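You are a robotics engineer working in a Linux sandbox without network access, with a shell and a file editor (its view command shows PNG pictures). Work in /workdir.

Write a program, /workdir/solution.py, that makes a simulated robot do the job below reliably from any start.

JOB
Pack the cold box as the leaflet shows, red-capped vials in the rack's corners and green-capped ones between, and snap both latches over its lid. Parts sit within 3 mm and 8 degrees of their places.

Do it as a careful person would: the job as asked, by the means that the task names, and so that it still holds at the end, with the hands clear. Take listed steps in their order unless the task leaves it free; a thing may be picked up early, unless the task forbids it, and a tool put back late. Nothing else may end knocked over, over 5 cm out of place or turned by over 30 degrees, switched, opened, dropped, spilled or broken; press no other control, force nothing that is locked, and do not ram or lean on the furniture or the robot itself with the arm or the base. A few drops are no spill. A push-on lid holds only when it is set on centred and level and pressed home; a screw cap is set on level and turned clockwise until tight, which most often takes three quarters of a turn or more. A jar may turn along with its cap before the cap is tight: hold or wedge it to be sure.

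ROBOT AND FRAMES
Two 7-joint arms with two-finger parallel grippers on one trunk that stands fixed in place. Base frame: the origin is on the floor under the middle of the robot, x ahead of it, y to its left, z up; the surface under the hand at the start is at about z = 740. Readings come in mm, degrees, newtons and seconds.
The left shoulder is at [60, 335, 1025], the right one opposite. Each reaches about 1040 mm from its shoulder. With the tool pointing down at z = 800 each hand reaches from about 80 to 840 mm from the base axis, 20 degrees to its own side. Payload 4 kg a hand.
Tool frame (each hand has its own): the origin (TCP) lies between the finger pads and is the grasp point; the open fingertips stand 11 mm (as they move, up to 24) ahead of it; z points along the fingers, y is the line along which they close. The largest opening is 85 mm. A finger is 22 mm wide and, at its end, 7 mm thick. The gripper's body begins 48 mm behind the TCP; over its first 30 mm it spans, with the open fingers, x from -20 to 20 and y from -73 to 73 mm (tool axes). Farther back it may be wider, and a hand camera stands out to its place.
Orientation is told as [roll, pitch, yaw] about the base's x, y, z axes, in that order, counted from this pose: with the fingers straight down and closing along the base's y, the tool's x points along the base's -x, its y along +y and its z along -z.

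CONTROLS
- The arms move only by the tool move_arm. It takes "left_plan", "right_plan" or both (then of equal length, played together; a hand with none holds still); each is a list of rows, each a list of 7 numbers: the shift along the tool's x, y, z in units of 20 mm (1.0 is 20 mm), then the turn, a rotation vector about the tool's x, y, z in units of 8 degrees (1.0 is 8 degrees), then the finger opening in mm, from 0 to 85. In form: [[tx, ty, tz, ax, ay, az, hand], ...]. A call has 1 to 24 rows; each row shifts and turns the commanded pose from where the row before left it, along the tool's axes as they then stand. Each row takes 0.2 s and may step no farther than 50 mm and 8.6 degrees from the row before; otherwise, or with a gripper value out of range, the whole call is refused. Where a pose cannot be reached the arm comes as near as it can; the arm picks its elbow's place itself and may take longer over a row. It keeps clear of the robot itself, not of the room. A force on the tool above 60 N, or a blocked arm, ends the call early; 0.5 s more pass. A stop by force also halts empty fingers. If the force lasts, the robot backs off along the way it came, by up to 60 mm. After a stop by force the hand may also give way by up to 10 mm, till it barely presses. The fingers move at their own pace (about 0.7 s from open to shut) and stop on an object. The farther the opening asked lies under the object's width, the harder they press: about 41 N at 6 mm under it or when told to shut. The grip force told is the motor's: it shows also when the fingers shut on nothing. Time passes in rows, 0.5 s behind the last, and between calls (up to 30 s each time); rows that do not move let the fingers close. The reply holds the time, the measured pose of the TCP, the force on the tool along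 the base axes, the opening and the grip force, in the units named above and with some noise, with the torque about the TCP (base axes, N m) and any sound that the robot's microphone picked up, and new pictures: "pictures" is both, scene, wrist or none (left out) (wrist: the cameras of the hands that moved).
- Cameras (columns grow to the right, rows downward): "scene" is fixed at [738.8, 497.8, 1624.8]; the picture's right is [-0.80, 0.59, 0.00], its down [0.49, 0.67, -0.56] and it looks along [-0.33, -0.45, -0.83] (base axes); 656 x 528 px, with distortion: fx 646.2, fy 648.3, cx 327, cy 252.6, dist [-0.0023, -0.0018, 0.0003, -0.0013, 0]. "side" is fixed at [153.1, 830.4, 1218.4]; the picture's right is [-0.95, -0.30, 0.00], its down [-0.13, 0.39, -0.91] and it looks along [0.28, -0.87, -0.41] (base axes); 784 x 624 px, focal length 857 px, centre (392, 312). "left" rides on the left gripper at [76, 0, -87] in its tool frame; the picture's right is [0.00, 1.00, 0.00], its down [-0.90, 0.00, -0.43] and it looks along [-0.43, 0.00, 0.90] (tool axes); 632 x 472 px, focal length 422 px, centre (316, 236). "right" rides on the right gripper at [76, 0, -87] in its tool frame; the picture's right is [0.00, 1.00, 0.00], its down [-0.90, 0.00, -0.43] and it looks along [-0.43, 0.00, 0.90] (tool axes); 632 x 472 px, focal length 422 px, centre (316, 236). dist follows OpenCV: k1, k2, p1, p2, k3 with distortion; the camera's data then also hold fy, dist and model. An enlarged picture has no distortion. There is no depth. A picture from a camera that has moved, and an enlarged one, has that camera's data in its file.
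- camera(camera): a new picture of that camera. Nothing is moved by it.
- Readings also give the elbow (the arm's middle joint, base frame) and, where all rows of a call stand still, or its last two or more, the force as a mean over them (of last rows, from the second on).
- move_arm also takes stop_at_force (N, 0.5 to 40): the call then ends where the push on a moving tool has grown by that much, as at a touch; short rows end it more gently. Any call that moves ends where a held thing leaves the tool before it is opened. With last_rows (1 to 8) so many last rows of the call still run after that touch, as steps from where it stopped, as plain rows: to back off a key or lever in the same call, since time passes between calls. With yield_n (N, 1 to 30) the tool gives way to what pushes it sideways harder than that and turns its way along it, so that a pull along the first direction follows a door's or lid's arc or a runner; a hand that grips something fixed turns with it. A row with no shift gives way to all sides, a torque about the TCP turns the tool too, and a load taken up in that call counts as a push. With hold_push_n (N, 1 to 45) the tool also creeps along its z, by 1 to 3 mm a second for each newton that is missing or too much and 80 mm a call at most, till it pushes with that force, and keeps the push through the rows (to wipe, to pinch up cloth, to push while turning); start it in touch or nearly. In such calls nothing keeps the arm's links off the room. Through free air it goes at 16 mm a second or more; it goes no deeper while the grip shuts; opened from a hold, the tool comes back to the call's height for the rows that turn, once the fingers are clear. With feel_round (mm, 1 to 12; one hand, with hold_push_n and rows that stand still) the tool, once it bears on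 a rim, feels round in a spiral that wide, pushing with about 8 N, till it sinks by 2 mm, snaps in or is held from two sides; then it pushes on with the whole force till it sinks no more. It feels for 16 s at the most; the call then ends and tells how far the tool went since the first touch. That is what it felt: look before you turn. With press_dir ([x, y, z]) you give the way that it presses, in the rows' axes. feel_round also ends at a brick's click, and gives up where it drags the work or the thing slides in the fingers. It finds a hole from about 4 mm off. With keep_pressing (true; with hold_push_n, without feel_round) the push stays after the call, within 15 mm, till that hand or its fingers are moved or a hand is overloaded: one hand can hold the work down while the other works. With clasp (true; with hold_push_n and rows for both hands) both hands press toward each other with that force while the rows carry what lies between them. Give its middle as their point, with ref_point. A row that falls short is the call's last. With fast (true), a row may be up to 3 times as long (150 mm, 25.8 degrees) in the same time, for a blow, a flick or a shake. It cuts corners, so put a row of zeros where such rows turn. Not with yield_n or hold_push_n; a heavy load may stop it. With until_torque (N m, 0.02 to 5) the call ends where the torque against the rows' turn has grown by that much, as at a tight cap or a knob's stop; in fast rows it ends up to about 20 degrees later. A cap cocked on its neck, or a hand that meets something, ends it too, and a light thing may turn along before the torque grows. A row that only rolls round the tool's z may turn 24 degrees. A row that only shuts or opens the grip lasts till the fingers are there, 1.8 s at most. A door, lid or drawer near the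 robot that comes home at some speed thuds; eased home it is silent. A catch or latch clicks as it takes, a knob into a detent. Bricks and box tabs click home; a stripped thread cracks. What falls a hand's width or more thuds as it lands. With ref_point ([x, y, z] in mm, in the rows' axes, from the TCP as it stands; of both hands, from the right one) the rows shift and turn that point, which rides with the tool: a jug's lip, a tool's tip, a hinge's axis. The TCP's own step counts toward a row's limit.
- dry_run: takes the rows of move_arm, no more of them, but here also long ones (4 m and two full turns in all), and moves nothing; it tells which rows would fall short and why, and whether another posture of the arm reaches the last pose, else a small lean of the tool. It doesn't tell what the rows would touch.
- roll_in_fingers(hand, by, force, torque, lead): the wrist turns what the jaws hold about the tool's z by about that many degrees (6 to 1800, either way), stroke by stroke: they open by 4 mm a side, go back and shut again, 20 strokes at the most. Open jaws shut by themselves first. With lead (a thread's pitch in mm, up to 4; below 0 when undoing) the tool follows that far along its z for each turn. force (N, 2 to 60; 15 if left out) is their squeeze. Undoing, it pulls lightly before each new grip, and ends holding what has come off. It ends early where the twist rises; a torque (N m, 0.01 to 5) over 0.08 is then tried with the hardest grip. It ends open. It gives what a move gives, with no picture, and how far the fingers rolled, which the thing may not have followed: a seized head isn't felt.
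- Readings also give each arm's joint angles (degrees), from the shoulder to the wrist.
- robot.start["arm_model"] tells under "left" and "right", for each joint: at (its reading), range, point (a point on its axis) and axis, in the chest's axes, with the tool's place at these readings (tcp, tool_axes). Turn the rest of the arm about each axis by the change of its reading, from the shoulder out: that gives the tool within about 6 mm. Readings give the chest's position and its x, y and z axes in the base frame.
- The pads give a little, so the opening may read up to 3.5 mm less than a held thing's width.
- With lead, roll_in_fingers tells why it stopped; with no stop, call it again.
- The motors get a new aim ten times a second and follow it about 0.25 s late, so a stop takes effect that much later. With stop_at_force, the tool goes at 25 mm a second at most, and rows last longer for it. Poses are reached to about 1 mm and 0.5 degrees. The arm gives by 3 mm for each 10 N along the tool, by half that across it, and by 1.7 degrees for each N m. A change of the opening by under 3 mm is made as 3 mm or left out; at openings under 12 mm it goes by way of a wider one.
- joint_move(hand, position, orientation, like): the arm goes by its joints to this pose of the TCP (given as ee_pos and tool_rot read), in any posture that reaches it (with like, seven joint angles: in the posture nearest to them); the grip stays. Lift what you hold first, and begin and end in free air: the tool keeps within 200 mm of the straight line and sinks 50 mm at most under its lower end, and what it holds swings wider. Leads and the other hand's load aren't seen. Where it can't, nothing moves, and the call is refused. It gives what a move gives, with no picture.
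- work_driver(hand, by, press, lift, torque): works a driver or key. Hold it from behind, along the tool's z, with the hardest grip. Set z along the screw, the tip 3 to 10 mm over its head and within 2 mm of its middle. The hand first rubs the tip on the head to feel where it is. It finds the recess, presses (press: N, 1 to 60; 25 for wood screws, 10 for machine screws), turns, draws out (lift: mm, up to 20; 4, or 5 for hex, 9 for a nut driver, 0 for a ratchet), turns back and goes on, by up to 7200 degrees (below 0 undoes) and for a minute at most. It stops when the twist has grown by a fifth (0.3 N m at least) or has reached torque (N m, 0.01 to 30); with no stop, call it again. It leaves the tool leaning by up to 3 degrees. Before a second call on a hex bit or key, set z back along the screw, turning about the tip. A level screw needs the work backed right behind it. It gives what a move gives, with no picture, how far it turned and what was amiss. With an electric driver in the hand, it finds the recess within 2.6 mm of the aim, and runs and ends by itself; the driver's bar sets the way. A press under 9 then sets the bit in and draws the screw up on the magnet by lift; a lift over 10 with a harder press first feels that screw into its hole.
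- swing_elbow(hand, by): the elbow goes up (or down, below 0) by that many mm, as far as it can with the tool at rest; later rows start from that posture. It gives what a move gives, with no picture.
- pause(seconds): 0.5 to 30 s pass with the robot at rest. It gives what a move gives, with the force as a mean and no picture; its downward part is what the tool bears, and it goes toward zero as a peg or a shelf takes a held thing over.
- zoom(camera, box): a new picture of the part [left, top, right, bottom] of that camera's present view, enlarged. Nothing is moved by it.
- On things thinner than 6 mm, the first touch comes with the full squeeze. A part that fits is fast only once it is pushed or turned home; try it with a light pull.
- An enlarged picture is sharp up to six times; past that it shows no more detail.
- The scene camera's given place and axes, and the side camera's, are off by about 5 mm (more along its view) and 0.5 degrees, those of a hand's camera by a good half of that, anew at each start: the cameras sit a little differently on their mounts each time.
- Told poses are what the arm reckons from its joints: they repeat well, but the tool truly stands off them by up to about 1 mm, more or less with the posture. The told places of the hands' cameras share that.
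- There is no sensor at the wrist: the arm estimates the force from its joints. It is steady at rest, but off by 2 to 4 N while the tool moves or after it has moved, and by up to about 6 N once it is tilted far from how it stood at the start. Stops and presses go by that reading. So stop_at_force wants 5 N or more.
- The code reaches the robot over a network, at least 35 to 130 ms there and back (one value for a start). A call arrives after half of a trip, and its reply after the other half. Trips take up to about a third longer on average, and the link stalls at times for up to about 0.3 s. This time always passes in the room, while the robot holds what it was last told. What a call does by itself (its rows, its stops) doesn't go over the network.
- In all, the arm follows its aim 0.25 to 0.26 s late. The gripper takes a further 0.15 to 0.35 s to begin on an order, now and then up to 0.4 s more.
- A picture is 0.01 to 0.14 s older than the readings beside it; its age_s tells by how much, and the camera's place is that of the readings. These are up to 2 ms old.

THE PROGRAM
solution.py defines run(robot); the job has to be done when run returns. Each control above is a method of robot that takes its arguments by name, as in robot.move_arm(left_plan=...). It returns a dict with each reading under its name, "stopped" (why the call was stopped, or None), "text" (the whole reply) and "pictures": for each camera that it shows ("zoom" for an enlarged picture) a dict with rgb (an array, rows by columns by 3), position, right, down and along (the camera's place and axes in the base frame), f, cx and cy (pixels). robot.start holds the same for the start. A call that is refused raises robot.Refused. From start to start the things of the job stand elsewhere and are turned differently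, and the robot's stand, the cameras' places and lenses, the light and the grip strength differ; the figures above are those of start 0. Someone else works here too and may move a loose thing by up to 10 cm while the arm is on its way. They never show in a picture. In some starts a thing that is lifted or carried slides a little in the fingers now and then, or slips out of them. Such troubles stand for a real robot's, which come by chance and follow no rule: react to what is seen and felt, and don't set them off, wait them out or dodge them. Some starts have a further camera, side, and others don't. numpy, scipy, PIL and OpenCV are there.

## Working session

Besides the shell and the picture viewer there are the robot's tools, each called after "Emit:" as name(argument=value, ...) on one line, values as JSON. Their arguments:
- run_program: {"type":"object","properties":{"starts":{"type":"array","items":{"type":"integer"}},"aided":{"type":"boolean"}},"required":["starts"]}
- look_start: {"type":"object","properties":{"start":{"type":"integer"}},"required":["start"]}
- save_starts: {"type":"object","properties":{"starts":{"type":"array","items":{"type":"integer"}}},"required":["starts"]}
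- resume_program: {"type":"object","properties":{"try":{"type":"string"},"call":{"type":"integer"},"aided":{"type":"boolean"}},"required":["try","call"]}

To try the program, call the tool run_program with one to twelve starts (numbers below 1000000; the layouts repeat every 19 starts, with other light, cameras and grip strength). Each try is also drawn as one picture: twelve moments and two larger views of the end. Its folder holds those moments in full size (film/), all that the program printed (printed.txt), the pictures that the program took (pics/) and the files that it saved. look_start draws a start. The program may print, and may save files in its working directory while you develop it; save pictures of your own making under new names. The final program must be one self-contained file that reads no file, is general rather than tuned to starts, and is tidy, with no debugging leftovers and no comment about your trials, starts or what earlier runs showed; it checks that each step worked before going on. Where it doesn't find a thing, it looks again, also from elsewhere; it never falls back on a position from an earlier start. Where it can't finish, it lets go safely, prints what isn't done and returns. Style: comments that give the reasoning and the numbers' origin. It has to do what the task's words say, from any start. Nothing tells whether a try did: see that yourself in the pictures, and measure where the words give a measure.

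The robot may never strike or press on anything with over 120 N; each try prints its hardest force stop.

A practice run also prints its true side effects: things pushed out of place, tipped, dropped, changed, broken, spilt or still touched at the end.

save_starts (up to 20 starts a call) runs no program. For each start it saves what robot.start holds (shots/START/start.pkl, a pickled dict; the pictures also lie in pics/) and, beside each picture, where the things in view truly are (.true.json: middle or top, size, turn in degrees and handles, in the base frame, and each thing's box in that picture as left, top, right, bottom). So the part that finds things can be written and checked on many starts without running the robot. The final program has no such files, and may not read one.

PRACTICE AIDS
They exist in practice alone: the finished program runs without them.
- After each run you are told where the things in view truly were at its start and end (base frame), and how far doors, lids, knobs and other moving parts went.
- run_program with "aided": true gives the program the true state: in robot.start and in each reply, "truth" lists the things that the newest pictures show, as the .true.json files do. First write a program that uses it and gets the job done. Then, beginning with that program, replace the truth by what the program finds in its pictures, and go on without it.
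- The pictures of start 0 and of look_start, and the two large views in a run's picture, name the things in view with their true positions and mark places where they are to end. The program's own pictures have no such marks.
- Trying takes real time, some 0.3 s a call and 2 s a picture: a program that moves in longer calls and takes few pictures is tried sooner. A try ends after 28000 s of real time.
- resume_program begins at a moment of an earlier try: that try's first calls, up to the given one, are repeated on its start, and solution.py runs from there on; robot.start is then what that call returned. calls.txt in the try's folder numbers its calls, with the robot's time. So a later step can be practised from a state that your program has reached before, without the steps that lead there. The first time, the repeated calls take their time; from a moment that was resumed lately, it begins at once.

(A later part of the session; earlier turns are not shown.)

```bash
cd /workdir; cat src/c_vision.py src/d_fallen.py
```

```text
# ---------------------------------------------------------------- seeing

def white_balance(rgb):
    """Gains that make the neutral things (table, liner, fingers) grey and the bright ones 0.8."""
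    pixels = rgb[::3, ::3].reshape(-1, 3).astype(np.float32)
    gains = np.ones(3, np.float32)
    for limit in (0.3, 0.18, 0.1):
        top = (pixels * gains).max(1)
        neutral = (top - (pixels * gains).min(1) < limit * top) & (pixels.max(1) < 250) & (top > 25)
        if neutral.sum() > 50:
            gains = 1 / np.median(pixels[neutral] / pixels[neutral].mean(1, keepdims=True), axis=0)
    return gains * 0.8 / np.percentile(pixels.mean(1), 92)


class View:
    """A picture with its camera's pose (x right, y down, z along) and what stands in its way."""

    # Hue range and least saturation of each colour after white balance. The mat's hue is 190.
    HUES = {"red": (-14, 14, 0.3), "green": (115, 168, 0.28), "yellow": (32, 58, 0.4),
            "blue": (207, 235, 0.42), "pale": (195, 212, 0.12)}

    def __init__(self, picture, pose, gains, tool=None, blocks=()):
        self.picture, self.pose, self.tool, self.blocks = picture, pose, tool, list(blocks)
        self.focal = np.array([picture["f"], picture.get("fy", picture["f"])])
        self.centre = np.array([picture["cx"], picture["cy"]]) - 0.5
        self.rgb = picture["rgb"].astype(np.float32) * np.float32(gains)
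        self.channels = {}
        # The outlines are good to about half a plain pixel, so enlarged pictures count in coarser ones.
        self.coarse = max(1.0, picture["f"] / 860)
        self.gains = gains  #DBG

    @property
    def eye(self):
        return self.pose[:3, 3]

    def project(self, points):
        local = (points - self.eye) @ self.pose[:3, :3]
        return local[..., :2] / np.maximum(local[..., 2:], 1.0) * self.focal + self.centre

    def sees(self, points, blocks=(), border=2):
        pixels = self.project(points)
        inside = (pixels > border) & (pixels < np.array(self.rgb.shape[1::-1]) - 1 - border)
        return inside.all(-1) & ~hidden(self.eye, points, self.blocks + list(blocks))

    def channel(self, name):
        if name not in self.channels:
            self.channels[name] = np.asarray(self.make_channel(name), np.float32)
        return self.channels[name]

    def make_channel(self, name):
        red, green, blue = self.rgb.transpose(2, 0, 1)
        if name == "hsv":
            return cv2.cvtColor(cv2.GaussianBlur(self.rgb, (0, 0), 0.7), cv2.COLOR_RGB2HSV)
        if name.endswith(" mask"):
            low, high, least = self.HUES[name.split()[0]]
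            hue, saturation, value = self.channel("hsv").transpose(2, 0, 1)
            return ((hue - low) % 360 <= high - low) & (saturation > least) & (value > 0.15)
        if name == "icy":
            # The packs' light blue, which glare turns into cyan or white.
            return np.maximum(self.channel("pale mask"), self.picture["rgb"][..., 2] >= 248)
        if name == "pale":
            # A pack's top is the brightest such thing there is; other bright things count less.
            return blue * (0.6 + 0.4 * self.channel("icy"))
        if name == "grey":
            return self.channel("hsv")[..., 1] < 0.15
        if name == "mat":
            # The mat's teal where it is plain: an edge near by means that something stands there.
            hue, saturation, value = cv2.split(cv2.cvtColor(cv2.GaussianBlur(self.rgb, (0, 0), 1.5), cv2.COLOR_RGB2HSV))
            plain = cv2.morphologyEx(value, cv2.MORPH_GRADIENT, np.ones((5, 5))) < 0.12 * value
            return (abs(hue - 186) < 12) & (saturation > 0.18) & plain
        if name == "log":
            return np.log(cv2.GaussianBlur(self.rgb, (0, 0), 0.7) + 0.05)
        if name == "white":
            return np.log(np.maximum(self.rgb.min(2), 0.1))
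        light = 0.3 * red + 0.59 * green + 0.11 * blue
        return {"bright": light, "dark": -light, "red": red - np.maximum(green, blue),
                "green": green - np.maximum(red, blue), "yellow": (red + green) / 2 - blue, "blue": blue - red}[name]

    def find_edges(self, points, along, out, channel, reach):
        """Search `reach` pixels to each side of the points for the edge. Gives the edge's
        pixels, the direction across it, and whether there was one."""
        pixels = self.project(points)
        tangent = unit(self.project(points + 0.1 * along) - pixels)
        across = tangent[:, ::-1] * (-1, 1)
        across *= np.sign(np.sum(across * (self.project(points + 0.1 * out) - pixels), 1))[:, None]
        steps = np.arange(-reach - 1.25, reach + 1.3, 0.25)
        grid = (pixels[:, None, None] + steps[:, None, None] * across[:, None, None]
                + np.array([-1, 0, 1])[:, None] * tangent[:, None, None])

        def fall(image):
            profile = map_coordinates(image, [grid[..., 1], grid[..., 0]], order=1, mode="nearest").mean(2)
            return profile[:, :-6] - profile[:, 6:]

        if channel == "any":
            strength = np.sqrt(np.mean([fall(self.rgb[..., k]) ** 2 for k in range(3)], axis=0))
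        else:
            strength = fall(self.channel(channel))
        steps, rows = steps[3:-3], np.arange(len(points))
        best = np.clip((strength * np.exp(-0.5 * (steps / (1.2 * reach)) ** 2)).argmax(1), 2, len(steps) - 3)
        for _ in range(2):
            best = np.clip(best + np.sign(strength[rows, best + 1] - strength[rows, best - 1]).astype(int)
                           * (np.maximum(strength[rows, best + 1], strength[rows, best - 1]) > strength[rows, best]),
                           2, len(steps) - 3)
        before, peak, after = (strength[rows, best + k] for k in (-2, 0, 2))
        offset = steps[best] + 0.25 * (before - after) / np.minimum(before - 2 * peak + after, -1e-6)
        # Steps under 0.025 of white are grain.
        found = (peak > 0.025) & (peak >= before) & (peak >= after)
        return pixels + offset[:, None] * across, across, found


Sighting = namedtuple("Sighting", "view points pixels across found")


def sight(view, kind, pose, reach, blocks=(), edges=None):
    """Where the picture has the edges that the part would show at this pose; points in its frame."""
    eye = apply(inv(pose), view.eye)
    stem = kind.blocks(pose)[-1:] if kind.stem_hides else []
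    parts = []
    for edge in edges or kind.edges:
        points, out, shown = outline(edge, eye)
        world, on_stem = apply(pose, points), points[:, 2] > kind.solids[0][3] + 0.5
        shown &= view.sees(world, blocks) & (on_stem | ~hidden(view.eye, world, stem))
        along, out = unit(edge.along[shown]) @ pose[:3, :3].T, out[shown] @ pose[:3, :3].T
        parts.append((points[shown], *view.find_edges(world[shown], along, out, edge.channel, reach * view.coarse)))
    return Sighting(view, *(np.concatenate(column) for column in zip(*parts)))


def misses(sightings, pose):
    """In pixels, how far each edge that was found lies from the part's outline."""
    return np.concatenate([np.sum((s.view.project(apply(pose, s.points)) - s.pixels) * s.across, 1)[s.found]
                           / s.view.coarse for s in sightings])


# shown: how many samples of the outline are in view; seen: how many of them have an edge within a
# pixel; quality: their share; doubt: how loosely they fix the level position, in mm for a pixel of noise.
Fit = namedtuple("Fit", "pose quality seen shown doubt")


def fit(kind, pose, views, leeway, reaches=(6, 3, 2), pivot=None, blocks=(), edges=None):
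    """Move the part's outline onto the edges in the views. `leeway` tells how far the given
    pose may be off: three shifts and three turns, in the frame `pivot` (else the part's)."""
    pivot = pose if pivot is None else pivot
    relative, leeway, change = inv(pivot) @ pose, np.array(leeway, float), np.zeros(6)

    def posed(six):
        return pivot @ twist(six) @ relative

    for reach in reaches:
        sightings = [sight(view, kind, posed(change), reach, blocks, edges) for view in views]
        for _ in range(4):
            miss = misses(sightings, posed(change))
            slopes = np.array([misses(sightings, posed(change + 0.01 * d)) - miss for d in np.eye(6)]).T
            slopes *= leeway / 0.01
            weights = 1 / (1 + (miss / (reach / 4)) ** 2)
            spread = inv(slopes.T @ (slopes * weights[:, None]) + np.eye(6))
            change -= leeway * (spread @ (slopes.T @ (miss * weights) + change / np.maximum(leeway, 1e-9)))
    seen, shown = np.sum(abs(misses(sightings, posed(change))) < 1.0), sum(len(s.found) for s in sightings)
    result = Fit(posed(change), seen / max(1, shown), seen, shown, norm((leeway * np.sqrt(np.diag(spread)))[:2]))
    DBG.fit(kind, result, sightings)  #DBG
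    return result


def level_leeway(kind, far, height=0.0):
    """For a part that stands upright: it may be `far` mm off, and turned to match."""
    return far, far, height, 0, 0, (far * 57 / kind.size if kind.period else 0)


def candidates(view, kind, ground, centre, span, blocks=(), most=6):
    """Poses at which the part's pattern shows, best first, on the level `ground` near `centre`."""
    channel, height, on, off = kind.pattern
    cell = 2.5 if kind is BOX else 1.25
    steps = np.arange(-span, span, cell)
    xs, ys = np.meshgrid(centre[0] + steps, centre[1] + steps)
    grid = np.stack([xs, ys, np.full_like(xs, ground + height)], -1)
    pixels = view.project(grid).astype(np.float32)
    valid = cv2.resize(view.sees(grid[::4, ::4], blocks).astype(np.float32), xs.shape)
    flat = cv2.remap(view.channel(channel), pixels[..., 0], pixels[..., 1], cv2.INTER_LINEAR) * valid
    if channel.endswith("mask") and flat.sum() * cell ** 2 < 40:
        return []
    half = int(min(kind.size + 12, 46 if kind in (COVER, LID) else 115) / cell)
    kx, ky = np.meshgrid(*[np.arange(-half, half + 1) * cell] * 2)

    def mean(region, yaw):
        c, s = math.cos(math.radians(yaw)), math.sin(math.radians(yaw))
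        kernel = region(c * kx + s * ky, c * ky - s * kx).astype(np.float32)
        total, share = (cv2.filter2D(image, -1, kernel / kernel.sum(), borderType=cv2.BORDER_CONSTANT)
                        for image in (flat, valid))
        return np.where(share > 0.55, total / np.maximum(share, 0.55), np.nan)

    # The patterns of cover and lid are round; their turn is found from their sides afterwards.
    yaws = [0] if kind in (COVER, LID) or not kind.period else np.arange(-kind.period / 2, kind.period / 2, 7.5)
    scores = np.nan_to_num([mean(on, yaw) - mean(off, yaw) for yaw in yaws])
    score, found = scores.max(0), []
    while len(found) < most and score.max() > (0.4 if channel.endswith("mask") else 0.06):
        row, column = np.unravel_index(score.argmax(), score.shape)
        pose = shift(xs[row, column], ys[row, column], ground) @ turn(Z, yaws[scores[:, row, column].argmax()])
        found.append(square_up(view, kind, pose, blocks) if kind in (COVER, LID) else pose)
        score[np.hypot(xs - pose[0, 3], ys - pose[1, 3]) < max(18, 0.4 * kind.size)] = 0
    return found


def square_up(view, kind, pose, blocks):
    """Turn a square part about its middle to where its sides meet the most edges."""
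    half, _, _, top = kind.solids[0]
    sides = np.vstack([edge.points for edge in rectangle(half, half, top - 1)])
    poses = [pose @ turn(Z, yaw) for yaw in np.arange(-45, 45, 1.0)]
    points = np.array([apply(p, sides) for p in poses])
    pixels = view.project(points)
    smooth = cv2.GaussianBlur(view.rgb, (0, 0), 2)
    slope = np.sqrt(sum(cv2.Sobel(smooth, -1, *d) ** 2 for d in ((1, 0), (0, 1))).sum(2))
    values = map_coordinates(np.sqrt(slope), [pixels[..., 1], pixels[..., 0]], order=1)
    return poses[int((values * view.sees(points, blocks)).sum(1).argmax())]


def share_of(view, mask, points, blocks=()):
    """The share of the points in view that show a colour."""
    pixels = view.project(points)[view.sees(points, blocks)]
    return map_coordinates(view.channel(mask), pixels.T[::-1], order=1).sum() / max(1, len(pixels))


def display_shows(views, pose):
    """Above 0 if the logger's top face has the grey display in its middle, below 0 if it is plain yellow."""
    middle = apply(pose, [(x, y, LOGGER.height) for x in (-3, 0, 3) for y in (-3, 0, 3)])
    return sum(0.5 - share_of(view, "yellow mask", middle) for view in views
               if unit(view.eye - middle[4]) @ pose[:3, 2] > 0.2 and view.sees(middle).all())


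def detect(view, kind, ground, centre, span=260, blocks=(), doubt=2.0):
    """The parts of a kind that stand in view: patterns that their outline confirms, best first."""
    whole = sum(np.sum(edge.crease[:, 0] | (edge.face[:, 2] > 0)) for edge in kind.edges)
    found = []
    for pose in candidates(view, kind, ground, centre, span, blocks, 2 * kind.count + 2):
        result = fit(kind, pose, [view], level_leeway(kind, 8, 6 if kind is BOX else 1.5), (7, 4, 2), blocks=blocks)
        if (result.quality > 0.6 and result.seen > (0.6 if kind is BOX else 0.25) * whole and result.doubt < doubt
                and (kind is not PACK or share_of(view, "icy", apply(result.pose, PACK_BODY), blocks) > 0.3)
                and (kind is not LOGGER or display_shows([view], result.pose) >= 0)):
            found.append(result)
    distinct = []
    for result in sorted(found, key=lambda f: -f.quality):
        if all(apart(result.pose, other.pose) > 14 for other in distinct):
            distinct.append(result)
    return distinct[:kind.count]


# ---------------------------------------------------------------- parts that have fallen

# In any pose, a part is known by its whole outline and by a colour that shows round one point of
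# its axis, at `height`. `rests` are its directions that can point up when it lies on the mat,
# each with a merit: 8 upright, 4 one easy turn from that, 0 otherwise.
Tumble = namedtuple("Tumble", "colour height edges rests")
SIDES = [(Z, 8), (Y, 4), (-Y, 4), (X, 0), (-X, 0)]
ROUND = [(Z, 8)] + [(turn(Z, yaw)[:3, 0], 0) for yaw in range(0, 360, 30)]
TUMBLES = {
    PACK: Tumble("icy", 28, merged(PACK.edges + uprights(7.4, 7.4, 58, 67, 7.4)), SIDES),
    RACK: Tumble("grey", RACK_TOP, merged(RACK.edges + rectangle(39.5, 39.5, 0, -Z) + uprights(39.5, 39.5, 1, 18, 1)
                                          + [circle(7.8, 64, Z, 1)]), SIDES),
    COVER: Tumble("grey", PLATE, merged(COVER.edges + rectangle(63, 63, 0, -Z)), [(Z, 8)]),
    LOGGER: Tumble("yellow mask", 8, merged(LOGGER.edges + uprights(23, 23, 2, 14, 23, "yellow")), ROUND),
    LID: Tumble("blue mask", 38, LID.edges, [(Z, 8)]),
    **{kind: Tumble(kind.pattern[0], 36.5, merged(CLOSE_UP[kind] + uprights(8, 8, 2, 21, 8) + [circle(8, 0, -Z, 1)]),
                    ROUND + [(-Z, -8)]) for kind in (RED, GREEN)}}


def sample(image, pixels):
    pixels = np.float32(pixels)
    return cv2.remap(image, pixels[..., 0], pixels[..., 1], cv2.INTER_LINEAR, borderMode=cv2.BORDER_REPLICATE)


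def visibility(view, blocks):
    """A quick test of which points a view shows, by a depth map with a cell for 3 x 3 pixels."""
    pixels = np.dstack(np.meshgrid(*(np.arange(0, size, 3) for size in view.rgb.shape[1::-1])))
    rays = np.dstack([(pixels - view.centre) / view.focal, np.ones(pixels.shape[:2])])
    depth = np.float32(first_hit(view.eye, apply(view.pose, rays), view.blocks + blocks).clip(0, 1000))
    depth[[0, -1]] = depth[:, [0, -1]] = 0
    return lambda points: (points - view.eye) @ view.pose[:3, 2] < sample(depth, view.project(points) / 3) + 4


def outline_score(kind, poses, view, visible, step):
    """For many poses: the length of outline that has contrast across it, less that which has none."""
    eyes, total = apply(inv(poses), [view.eye]), 0
    for edge in TUMBLES[kind].edges:
        points, out, shown = outline(edge, eyes)
        inner, outer = (apply(poses, points + sign * step * out) for sign in (-1, 1))
        shown &= visible(inner)
        inner, outer = view.project(inner), view.project(outer)
        if edge.channel == "any":
            contrast = norm(sample(view.channel("log"), inner) - sample(view.channel("log"), outer), axis=-1) / 0.35
        else:
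            contrast = (sample(view.channel(edge.channel), inner) - sample(view.channel(edge.channel), outer)) / 0.08
        contrast = contrast.clip(-0.5, 1)
        if kind is PACK:
            # Its body looks the same either way up, so the white cap counts double.
            contrast *= np.where(edge.points[:, 2] < 57, sample(view.channel("icy"), inner),
                                 2 - 2 * sample(view.channel("pale mask"), inner))
        total += np.sum(shown * norm(np.cross(edge.along, unit(points - eyes)), axis=-1) * (contrast - 0.4), 1)
    return total


def guess_poses(kind, views, centre, ground, blocks):
    """The likeliest poses for a part within 120 mm of the centre, whichever way it lies. They start
    where most views show its colour and no known thing stands, and climb by their outlines."""
    colour, height, _, rests = TUMBLES[kind]
    visibles = [visibility(view, blocks) for view in views]
    coloured = [cv2.dilate(view.channel(colour), None) for view in views]
    points = []
    for _ in range(10):
        cloud = RANDOM.uniform((*centre[:2] - 120, ground - 5), (*centre[:2] + 120, ground + 150), (100, 1000, 3))
        votes = sum(visible(cloud) * (3 * sample(image, view.project(cloud)) - 2)
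                    for view, visible, image in zip(views, visibles, coloured))
        points.append(cloud[votes > 1.5][:6000])
    points = np.vstack(points)
    points = points[gap(points, blocks) > 2]
    if not len(points):
        return []
    count, body = 12000, kind.body(3, 2)
    blocks = [near for near in blocks if gap(points[:500], [near]).min() < 2 * kind.size + 40]
    lying = np.array([righting(up) for up, _ in rests])[RANDOM.integers(len(rests), size=count) * (RANDOM.random(count) < 0.6)]
    leans = RANDOM.normal(size=(count, 3)) * RANDOM.choice([0, 10, 35], (count, 1))
    turns = (Rotation.from_rotvec(np.outer(RANDOM.uniform(-180, 180, count), Z), degrees=True)
             * Rotation.from_rotvec(leans, degrees=True) * Rotation.from_matrix(lying[:, :3, :3]))
    rows = np.c_[RANDOM.choice(points, count), turns.as_rotvec(degrees=True)]
    # Most things come to rest on the mat, so half of the rows start there.
    rows[::2, 2] += ground + 2 - apply(twist(rows[::2]) @ shift(z=-height), body)[..., 2].min(1)

    def score(rows, scale):
        poses = twist(rows) @ shift(z=-height)
        step, inside = max(0.8, scale * min(kind.size / 4, 7)), apply(poses, body)
        sunk = np.maximum(-gap(inside, blocks), ground - 8 - inside[..., 2]).clip(0).sum(1)
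        # Upside down, the flat parts show nothing to know them by.
        flipped = (kind in (RACK, COVER, LOGGER, LID)) & (tilt_of(poses) > 105)
        return sum(outline_score(kind, poses, *pair, step) for pair in zip(views, visibles)) - 3 * sunk - 1000 * flipped

    rows, _ = evolve(score, rows, np.r_[np.array([1, 1, 1.5]) * min(8, kind.size / 3), 15, 15, 15])
    return list(twist(rows[:4]) @ shift(z=-height))


def find_fallen(kind, views, centre, ground, blocks, likely):
    """The pose of a part that isn't among the blocks, or None. The likely poses are tried first."""
    def fits(poses, reaches):
        found = [fit(kind, pose, views, (2, 2, 2, 4, 4, 4 if kind.period else 0), reaches, blocks=blocks,
                     edges=TUMBLES[kind].edges) for pose in poses]
        return [each for each in found if each.seen > 50 and gap(kind.middle(each.pose), blocks) > -3]

    if len(views) < 2:
        return None
    found = fits(likely, (6, 3, 2))
    if not any(each.quality > 0.8 for each in found):
        found += fits(guess_poses(kind, views, centre, ground, blocks), (3, 2))
    DBG.log("fallen", kind.name, " ".join(f"q{f.quality:.2f}/{f.seen}/t{tilt_of(f.pose):.0f}" for f in sorted(found, key=lambda f: -f.quality * f.seen)[:4]))  #DBG
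    # Grey is everywhere, so a grey part has only its outline to prove it.
    found = [each for each in found if each.quality > (0.8 if TUMBLES[kind].colour == "grey" else 0.5)]
    if not found:
        return None
    pose = max(found, key=lambda each: each.quality * each.seen).pose
    if kind is LOGGER:
        return max(pose, pose @ shift(z=kind.height) @ turn(X, 180), key=lambda way: display_shows(views, way))
    return pose


# Two opposite faces of a part, `width` apart along the y axis of `frame`. The pads' middle may stray
# `span` along that frame's x and z; on a cylinder, the frame may spin about its z.
Pinch = namedtuple("Pinch", "frame width span spins")
# tool: where the hand goes, with the fingers at `opening`; held: the part's pose in the tool frame
# once they have shut to `width`; up: the part's direction that is to point up when it is set down.
Grasp = namedtuple("Grasp", "mark tool opening width held up")


def pinches(kind):
    found, below = [], 0
    for half_x, half_y, radius, top in kind.solids:
        middle, high = shift(z=(top + below) / 2), (top - below) / 2
        if radius:
            found.append(Pinch(middle, 2 * radius, (0, max(0, high - 3)), True))
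        else:
            found += [Pinch(middle @ turn(Z, yaw + flip), 2 * across, np.maximum(0, (along - 7, high - 7)), False)
                      for yaw, across, along in ((0, half_y, half_x), (90, half_x, half_y)) for flip in (0, 180)]
        span = np.maximum(0, np.array([half_x, half_y]) - 0.3 * radius - 7)
        found += [Pinch(shift(z=top / 2) @ turn(X, angle), top, span, False) for angle in (-90, 90)]
        below = top
    return [pinch for pinch in found if 10 < pinch.width < 83]


def grasps_on(pinch, kind, pose, blocks, ground, reaches):
    """Good ways to come straight down on a pinch. A row holds: the spin; the hand's pitch between the
    faces; the point on them (two numbers); how far the tips go past it; how far the pads' middle stays
    off it; a turn and a shift of the open hand, which shutting takes out; the share of 30 mm more opening."""
    low = np.array([-1e3, -1e3, -pinch.span[0], -pinch.span[1], 2.5, -7, -25, -10, 0.1])
    high = np.array([1e3, 1e3, pinch.span[0], pinch.span[1], 9, 7, 25, 10, 1])
    widest, tip = min(85, pinch.width + 30), fingertip(pinch.width)
    shut = gripper_points(pinch.width)
    parting, fingers = gripper_points(widest) - shut, shut[:, 2] > -45
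    ups, merits = (np.array(column) for column in zip(*TUMBLES[kind].rests))
    floors = (kind.body(7) @ ups.T).min(0)

    def tools(rows):
        spin, pitch, x, z, depth, offset, skew, aside, _ = rows.clip(low, high).T
        o = np.zeros(len(rows))
        local = (pinch.frame @ twist(np.c_[x, o, z, o, o, spin * pinch.spins]) @ twist(np.c_[o, o, o, o, pitch, o])
                 @ twist(np.c_[offset, o, depth - tip, o, o, o]))
        return local, pose @ local @ twist(np.c_[o, aside, o, o, o, skew])

    def judge(rows):
        """The room round the hand, the merit of each rest that the grasp allows, and the grasp's mark."""
        rows = rows.clip(low, high)
        local, world = tools(rows)
        opened, closed = apply(world, shut + parting * rows[:, 8, None, None]), apply(local, shut)
        swept = np.hstack([opened, apply(world, shut[fingers])])
        room = np.min([gap(swept, blocks).min(1), swept[..., 2].min(1) - ground,
                       4 * gap(closed, kind.blocks(np.eye(4), 0)).min(1) + 6,
                       *(gap(opened[:, fingers] + Z * rise, kind.blocks(pose, 0)).min(1) for rise in (0, 6, 14, 28))], 0)
        # In a rest, the hand has to stay off the mat and lean no more than 50 degrees.
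        able = ((closed @ ups.T).min(1) > floors + 2.5) & (local[:, :3, 2] @ ups.T < -0.64)
        merit, lean = np.where(able, merits, -20), 180 - tilt_of(world)
        lever = norm(apply(local, [(0, 0, tip - 5)])[:, 0] - Z * kind.solids[0][3] / 2, axis=1)
        return room, merit, (np.minimum(room, 4) + 5 * np.minimum(room - 1, 0) + merit.max(1) - 20 * ~reaches(world)
                             - np.maximum(lean - 45, 0) - lean / 50 - lever / 30 + np.minimum(rows[:, 4], 6) / 5
                             - abs(rows[:, 5:]) @ (0.1, 0.1, 0.25, 0.5))

    rows = RANDOM.uniform(low, high, (5000, 9))
    rows = rows[tilt_of(tools(rows)[1]) > 130]
    if len(rows) < 10:
        return []
    rows = evolve(lambda rows, _: judge(rows)[2], rows, np.array([12, 12, 5, 5, 2, 3, 8, 3, 0.2]), 40, 6, 16, 480)[0]
    # The shapes are on the safe side, and a loose part gives way, so 2 mm too little room may do.
    return [Grasp(mark, world, pinch.width + (widest - pinch.width) * row[8], pinch.width, inv(local), ups[merit.argmax()])
            for row, local, world, room, merit, mark in zip(rows.clip(low, high), *tools(rows), *judge(rows))
            if (DBG.rooms.append((round(pinch.width), round(room, 1), merit.max(), round(mark, 1))) or True)  #DBG
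            if room > -2.5 and merit.max() >= 0]


def plan_grasps(kind, pose, blocks, ground, reaches):
    """Ways to take a part however it lies, best first."""
    DBG.rooms = []  #DBG
    blocks = [near for near in blocks if gap(pose[:3, 3], [near]) < 300]
    grasps = [grasp for pinch in pinches(kind) for grasp in grasps_on(pinch, kind, pose, blocks, ground, reaches)]
    DBG.log("grasps", len(grasps), " ".join(f"w{w} r{r} m{m} {k}|" for w, r, m, k in sorted(DBG.rooms, key=lambda r: -r[3])[:5]))  #DBG
    return sorted(grasps, key=lambda grasp: -grasp.mark)


def bare_mat(views, box, vacated):
    """A function that tells for points how much bare mat the views show round them.
    Where a part was taken from (kind: pose) there is room for it again, even if it can't be seen."""
    corner, cell = np.array([-320, -460]), 2.0
    xs, ys = corner[:, None, None] + cell * np.indices((240, 500))
    grid = apply(box, np.dstack([xs, ys, np.zeros_like(xs)]))
    bare = np.any([view.sees(grid) & (sample(view.channel("mat"), view.project(grid)) > 0.5) for view in views], 0)
    for kind, pose in vacated.items():
        bare |= norm(grid - pose[:3, 3], axis=-1) < kind.size + 14
    room = cell * cv2.distanceTransform(np.uint8(bare), cv2.DIST_L2, 5)
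    return lambda points: map_coordinates(room, np.moveaxis(apply(inv(box), points)[..., :2] - corner, -1, 0) / cell, order=0)
```

```bash
cd /workdir; cat src/e_arm.py src/z_debug.py; cat dev/x_drop.py
```

```text
# ---------------------------------------------------------------- one arm

# The hand camera's nominal place in the tool frame: 25.5 degrees off the fingers' direction.
NOMINAL_MOUNT = shift(76, 0, -87) @ turn(Y, -25.5) @ turn(Z, 90)


def pose_to_see(point, yaw, lean, distance):
    """The hand's pose that shows the point in the free part of the picture, above the fingers."""
    tool = hand(yaw, lean)
    ray = tool[:3, :3] @ (-0.3, 0, 0.954)
    return shift(*(point - distance * ray - apply(tool, NOMINAL_MOUNT[:3, 3]))) @ tool


class Arm:
    def __init__(self, robot, name):
        self.robot, self.name = robot, name
        self.side = 1 if name == "left" else -1
        self.shoulder = np.array([60, 335 * self.side, 1025.0])
        self.mount = NOMINAL_MOUNT
        self.gains = white_balance(robot.start["pictures"][name]["rgb"])
        self.box = None         # the box's pose as this arm reckons it; the arms differ by a mm or two
        self.order = 85.0       # the opening last asked for
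        self.holding = None     # the kind of part in the fingers,
        self.held = None        # its pose in the tool frame,
        self.width = None       # its width between them,
        self.berth = None       # and a pose in which it can be put down
        self.heard = []
        self.read(robot.start)

    @property
    def load(self):
        """The pose of the part in the fingers."""
        return self.pose @ self.held

    def read(self, reply):
        angles = Rotation.from_euler("xyz", reply[self.name + "_tool_rot"], degrees=True)
        self.pose = twist(np.r_[reply[self.name + "_ee_pos"], angles.as_rotvec(degrees=True)]) @ FINGERS_DOWN
        self.opening = reply[self.name + "_opening"]
        self.elbow = np.array(reply[self.name + "_elbow"], float)
        self.joints = np.round(reply[self.name + "_joint angles"])
        with open("joints.txt", "a") as f: print(reply["t"], self.name, *self.pose[:3, 3].round(), round(yaw_of(self.pose)), *self.elbow.round(), *self.joints, file=f)  #DBG
        self.force = np.array(reply[self.name + "_contact_force"], float)  #DBG
        DBG.t = reply["t"]; DBG.text = reply.get("text", "")  #DBG

    # ------------------------------------------------------------ where it can go

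    def to_wrist(self, pose):
        """From the shoulder to the wrist, which lies 310 mm behind the TCP."""
        return pose[..., :3, 3] - 310 * pose[..., :3, 2] - self.shoulder

    def heading(self, pose):
        wrist = self.to_wrist(pose)
        return np.degrees(np.arctan2(wrist[..., 1], wrist[..., 0]))

    def yaw(self, pose):
        """The pose's yaw, counted without passing the last joint's stop. With the elbow up,
        that stop is where the camera's side faces the shoulder."""
        return self.heading(pose) + (yaw_of(pose) - self.heading(pose)) % 360

    def reaches(self, pose, rise=0.0, spare=0.0):
        """Whether it can be at the pose, and `rise` above it. By the arm's model the wrist can be
        243 to 735 mm from the shoulder."""
        lengths = norm([self.to_wrist(pose), self.to_wrist(pose) + rise * Z], axis=-1)
        return (abs(lengths - 490) < 235 - spare).all(0) & (abs(self.yaw(pose) - self.heading(pose) - 180) < 160)

    def between(self, start, goal, step):
        """Poses a row apart: a straight line, turning the way the wrist can go."""
        yaws = self.yaw(start), self.yaw(goal)
        first, last = (turn(Z, -yaw) @ shift(*-pose[:3, 3]) @ pose for yaw, pose in zip(yaws, (start, goal)))
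        lean, way = untwist(inv(first) @ last)[3:], goal[:3, 3] - start[:3, 3]
        count = max(1, math.ceil(norm(way) / step), math.ceil((abs(yaws[1] - yaws[0]) + norm(lean)) / 8.2))
        return [shift(*(start[:3, 3] + way * t)) @ turn(Z, yaws[0] + (yaws[1] - yaws[0]) * t) @ first @ turn(lean, t)
                for t in np.arange(1, count + 1) / count]

    def rows(self, poses):
        steps = [untwist(inv(a) @ b) for a, b in zip([self.pose] + poses, poses)]
        return [[*map(float, step / (20, 20, 20, 8, 8, 8)), float(self.order)] for step in steps]

    def can_go(self, *goals):
        """Ask the robot whether its joints allow this way. Each leg gets its share of the 24 rows."""
        poses, share = [], 24 // len(goals)
        for start, goal in zip((self.pose, *goals), goals):
            leg = self.between(start, goal, 100)
            poses += leg[::-math.ceil(len(leg) / share)][::-1]
        try:
            DBG.calls += 1  #DBG
            DBG.log("dry", self.robot.dry_run(**{self.name + "_plan": self.rows(poses)})["text"][:150])  #DBG
            return "every row is in reach" in self.robot.dry_run(**{self.name + "_plan": self.rows(poses)})["text"]
        except self.robot.Refused:
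            return False

    # ------------------------------------------------------------ moving

    def send(self, rows, **options):
        reply = self.robot.move_arm(**{self.name + "_plan": rows}, **options)
        DBG.calls += 1  #DBG
        self.read(reply)
        if reply["stopped"] or "sound" in reply["text"] or "heard" in reply["text"]: DBG.log("STOP", str(reply["stopped"])[:100], [l for l in reply["text"].split("\n") if "sound" in l or "heard" in l], self.pose[:3, 3], self.force, self.opening)  #DBG
        self.heard += [line for line in reply["text"].split("\n") if line.startswith("heard")]
        if self.holding and self.opening < self.width - 5:
            kind, self.holding = self.holding, None
            raise Trouble(f"the {kind.name} left the fingers")
        return reply

    def move(self, *goals, step=40.0, touch=None):
        """Go through the poses. With `touch` (N) a contact ends it; gives whether it got there."""
        poses = []
        for goal in goals:
            # The arm follows 0.25 s late; a row's rest keeps it from cutting a corner.
            poses += poses[-1:] + self.between(poses[-1] if poses else self.pose, goal, step)
        options = {"stop_at_force": touch} if touch else {}
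        for first in range(0, len(poses), 24):
            stopped = self.send(self.rows(poses[first:first + 24]), **options)["stopped"]
            if stopped and self.holding:
                self.rest(3)    # if the part has left, the fingers need this long to show it
            if stopped and touch:
                return False
            if stopped:
                raise Trouble(f"the {self.name} arm was stopped: {stopped}")
        if not touch and not self.is_at(goals[-1]):
            self.rest()
            if not self.is_at(goals[-1]):
                DBG.log("SHORT", untwist(inv(self.pose) @ goals[-1]), goals[-1][:3, 3], self.joints)  #DBG
                raise Trouble(f"the {self.name} arm fell short of its aim")
        return True

    def is_at(self, goal):
        error = untwist(inv(self.pose) @ goal)
        return norm(error[:3]) < 8 and norm(error[3:]) < 4

    def rest(self, rows=1):
        self.send(self.rows([self.pose] * rows))

    def grip(self, opening):
        self.order = opening
        self.rest()

    def close_on(self, kind, width):
        """Shut the fingers; gives whether they stop at the part's width. If not, they open again."""
        opening = self.order
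        self.grip(0)
        DBG.log("closed", self.opening, width, self.force)  #DBG
        if abs(self.opening - width) < 4:
            self.holding, self.width = kind, width
        else:
            self.grip(opening)
        return self.holding is not None

    def travel(self, goal, clear):
        """Go to the goal, crossing over with the TCP no lower than `clear`."""
        # Close to the shoulder the first joint may swing half round, toward its stop.
        if abs(self.joints[0]) > 110:
            self.go_home()
        goals = [raised(self.pose, clear), raised(goal, clear), goal]
        self.move(*[pose for pose, before in zip(goals, [self.pose] + goals) if pose is goal or norm(pose - before) > 0.01],
                  step=30 if self.holding else 45)
        # The elbow drifts as the hand turns; far to the side it could meet the room.
        if abs((self.elbow - self.shoulder) @ unit(np.cross(Z, self.to_wrist(self.pose)))) > 70:
            self.read(self.robot.swing_elbow(hand=self.name, by=200))
            DBG.calls += 1; DBG.log("elbow", self.name, round((self.elbow - self.shoulder) @ unit(np.cross(Z, self.to_wrist(self.pose)))), self.joints)  #DBG

    def swing_to(self, goal, joints):
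        """Go by the joints, into the posture nearest to these angles."""
        angles = Rotation.from_matrix((goal @ FINGERS_DOWN)[:3, :3]).as_euler("xyz", degrees=True)
        self.read(self.robot.joint_move(hand=self.name, position=goal[:3, 3].tolist(), orientation=angles.tolist(), like=joints))
        DBG.calls += 1; DBG.log("swung", self.name, self.joints, self.elbow)  #DBG
        if not self.is_at(goal):
            raise Trouble(f"the {self.name} arm did not get into its posture")

    def go_home(self):
        """Up as far as it can, and into the posture with the elbow on top, which the other moves start from."""
        self.send(self.rows(self.between(self.pose, raised(self.pose, 1130), 40)))
        self.swing_to(shift(470, 335 * self.side, 1130) @ hand(90 * self.side), [0, 15, 0, 75, 0, 90, 90])

    def settle(self, goal, point, tolerance=0.3):
        """Bring a point of the tool frame to where it would be at the goal. The joints stick
        and jump by about 0.5 mm, but the reading shows it, so correct until it is near enough."""
        for attempt in range(10):
            miss = apply(goal, point) - apply(self.pose, point)
            askew = norm(untwist(inv(self.pose) @ goal)[3:]) > 0.45 + 0.03 * attempt
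            if norm(miss[:2]) < tolerance + 0.02 * attempt and abs(miss[2]) < 0.8 and not askew:
                break
            self.move(goal if askew else shift(*(0.8 * miss)) @ self.pose)
        DBG.log("settled", attempt, miss, untwist(inv(self.pose) @ goal)[3:])  #DBG

    def feel_down(self):
        """The part in the fingers bears on an edge: feel round for the way in, and press it down lightly."""
        before = self.pose  #DBG
        self.send(self.rows([self.pose] * 2), hold_push_n=8, feel_round=3, press_dir=(-self.pose[2, :3]).tolist())
        DBG.log("felt", self.pose[:3, 3] - before[:3, 3], self.force, [l for l in DBG.text.split("\n") if not l.startswith(("left_", "right_", "chest", "t:"))])  #DBG

    # ------------------------------------------------------------ its camera

    def view_of(self, picture):
        return View(picture, self.pose @ self.mount, self.gains, self.pose, finger_blocks(self.pose, self.opening, 1.5))

    def look(self):
        """A picture after a row's rest, so that it agrees with the reading."""
        return self.view_of(self.send(self.rows([self.pose]), pictures="wrist")["pictures"][self.name])

    def look_closer(self, view, points):
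        """An enlarged picture of the points, from where the view was taken."""
        pixels, size = view.project(points), np.array(view.rgb.shape[1::-1])
        half = np.clip(np.max((pixels.max(0) - pixels.min(0)) / 2 / size), 0.085, 0.5) * size
        middle = np.clip((pixels.max(0) + pixels.min(0)) / 2, half, size - half)
        corners = [int(v) for v in np.r_[middle - half, middle + half]]
        DBG.calls += 1  #DBG
        return self.view_of(self.robot.zoom(camera=self.name, box=corners)["pictures"]["zoom"])

class _Dbg:
    last = None
    n = 0
    calls = 0
    def fit(self, kind, result, sightings): self.last = (kind, result, sightings)
    def draw(self, size=None):
        kind, result, sightings = self.last
        s = sightings[-1]; im = s.view.picture["rgb"]; uv = s.view.project(apply(result.pose, s.points))
        if len(uv) == 0: return cv2.resize(im, (400, 400))
        c = (uv.min(0) + uv.max(0)) / 2; k = 200 / (abs(uv - c).max() * 1.25 + 12)
        im = cv2.warpAffine(im, np.array([[k, 0, 200 - k * c[0]], [0, k, 200 - k * c[1]]]), (400, 400), flags=cv2.INTER_CUBIC)
        good = s.found & (abs(np.sum((uv - s.pixels) * s.across, 1)) < s.view.coarse)
        for p, g in zip((uv - c) * k + 200, good):
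            cv2.circle(im, (int(round(p[0])), int(round(p[1]))), 1, (0, 255, 0) if g else (255, 0, 255), -1)
        return im
    def snap(self, tag):
        im = self.draw(); self.n += 1
        cv2.putText(im, f"{self.n} {tag} q{self.last[1].quality:.2f}", (3, 14), 0, .5, (255, 255, 0), 1)
        cv2.imwrite(f"fit{self.n:03d}.jpg", im[..., ::-1])
    def keep(self, tag, view, **more):
        import pickle
        self.k = getattr(self, "k", 0) + 1
        pic = dict(view.picture); pic["rgb"] = cv2.imencode(".png", pic["rgb"])[1]
        pickle.dump(dict(pic=pic, pose=view.pose, tool=view.tool, blocks=[tuple(b) for b in view.blocks], gains=view.gains, **more), open(f"v{self.k:03d}_{tag}.pkl", "wb"))
    def log(self, *a):
        np.set_printoptions(precision=1, suppress=True, linewidth=200)
        with open("log.txt", "a") as f: print(f"[{getattr(self, 'calls', 0)} {getattr(self, 't', 0):.0f}s]", *a, file=f)
DBG = _Dbg()

def run(robot, plain=run):
    """practice only: let parts fall on the way, and log where they truly are"""
    rng = np.random.default_rng(int(robot.start["pictures"]["left"]["rgb"].sum()) + 1)
    order = ["pack"] * 4 + ["rack"] + ["vial"] * 8 + ["cover", "logger", "lid"]
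    weights = np.array([1.0] * 4 + [2.5] + [0.8] * 8 + [2.5, 2, 2])
    chosen = set(rng.choice(16, 4, replace=False, p=weights / weights.sum()).tolist())
    state = dict(kind=None, seen=set(), job=None)
    put, read, work = Job.put, Arm.read, Job.work
    def my_read(self, reply):
        read(self, reply)
        truth = reply.get("truth")
        if truth and state["job"] and state["job"].box is not None:
            for t in (truth["things"] if isinstance(truth, dict) else truth):
                key = (t["name"], *(np.round(np.array(t["centre"]) / 6)))
                if key not in state["seen"] and state["kind"] and (t.get("tilt", 0) > 5 or state["kind"].name in t["name"]) and not self.holding:
                    DBG.log("TRUE", t["name"], apply(inv(state["job"].box), t["centre"]), "tilt", t.get("tilt"))
                state["seen"].add(key)
    def my_put(self, arm, place, yaw):
        state["job"] = self
        k = self.places.index(place)
        state["kind"] = None
        if k not in chosen: return put(self, arm, place, yaw)
        chosen.remove(k); kind = arm.holding
        hover = raised(self.seat_of(arm, place, yaw), self.above(0)) @ inv(arm.held)
        if rng.random() < 0.45:
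            arm.move(shift(z=12) @ arm.pose, step=8)
            poses = arm.between(arm.pose, raised(arm.pose, hover[2, 3]), 25); i = int(rng.integers(1, len(poses)))
        else:
            self.lift(arm)
            poses = arm.between(arm.pose, hover, 30)[:21]; i = int(len(poses) * rng.uniform(0.0, 1.0))
        rows = arm.rows((poses + poses[-1:] * 3)[:i + 3])
        for r in rows[i:]: r[6] = float(min(85, arm.width + 10))
        arm.holding = None; arm.order = min(85, arm.width + 10)
        arm.send(rows); arm.rest(6)
        state["kind"] = kind
        DBG.log("LET FALL", kind.name, apply(inv(arm.box), arm.load[:3, 3]))
        raise Trouble(f"the {kind.name} was let fall")
    def my_work(self):
        if self.setbacks >= 3 and self.open_places() and self.open_places()[0].kind in (RED, GREEN, PACK, LOGGER):
            place = self.open_places()[0]
            DBG.log("LOST", place.kind.name); print("LOST", place.kind.name)
            place.filled, self.setbacks = True, 0
        return work(self)
    Job.put, Arm.read, Job.work = my_put, my_read, my_work
    plain(robot)
```

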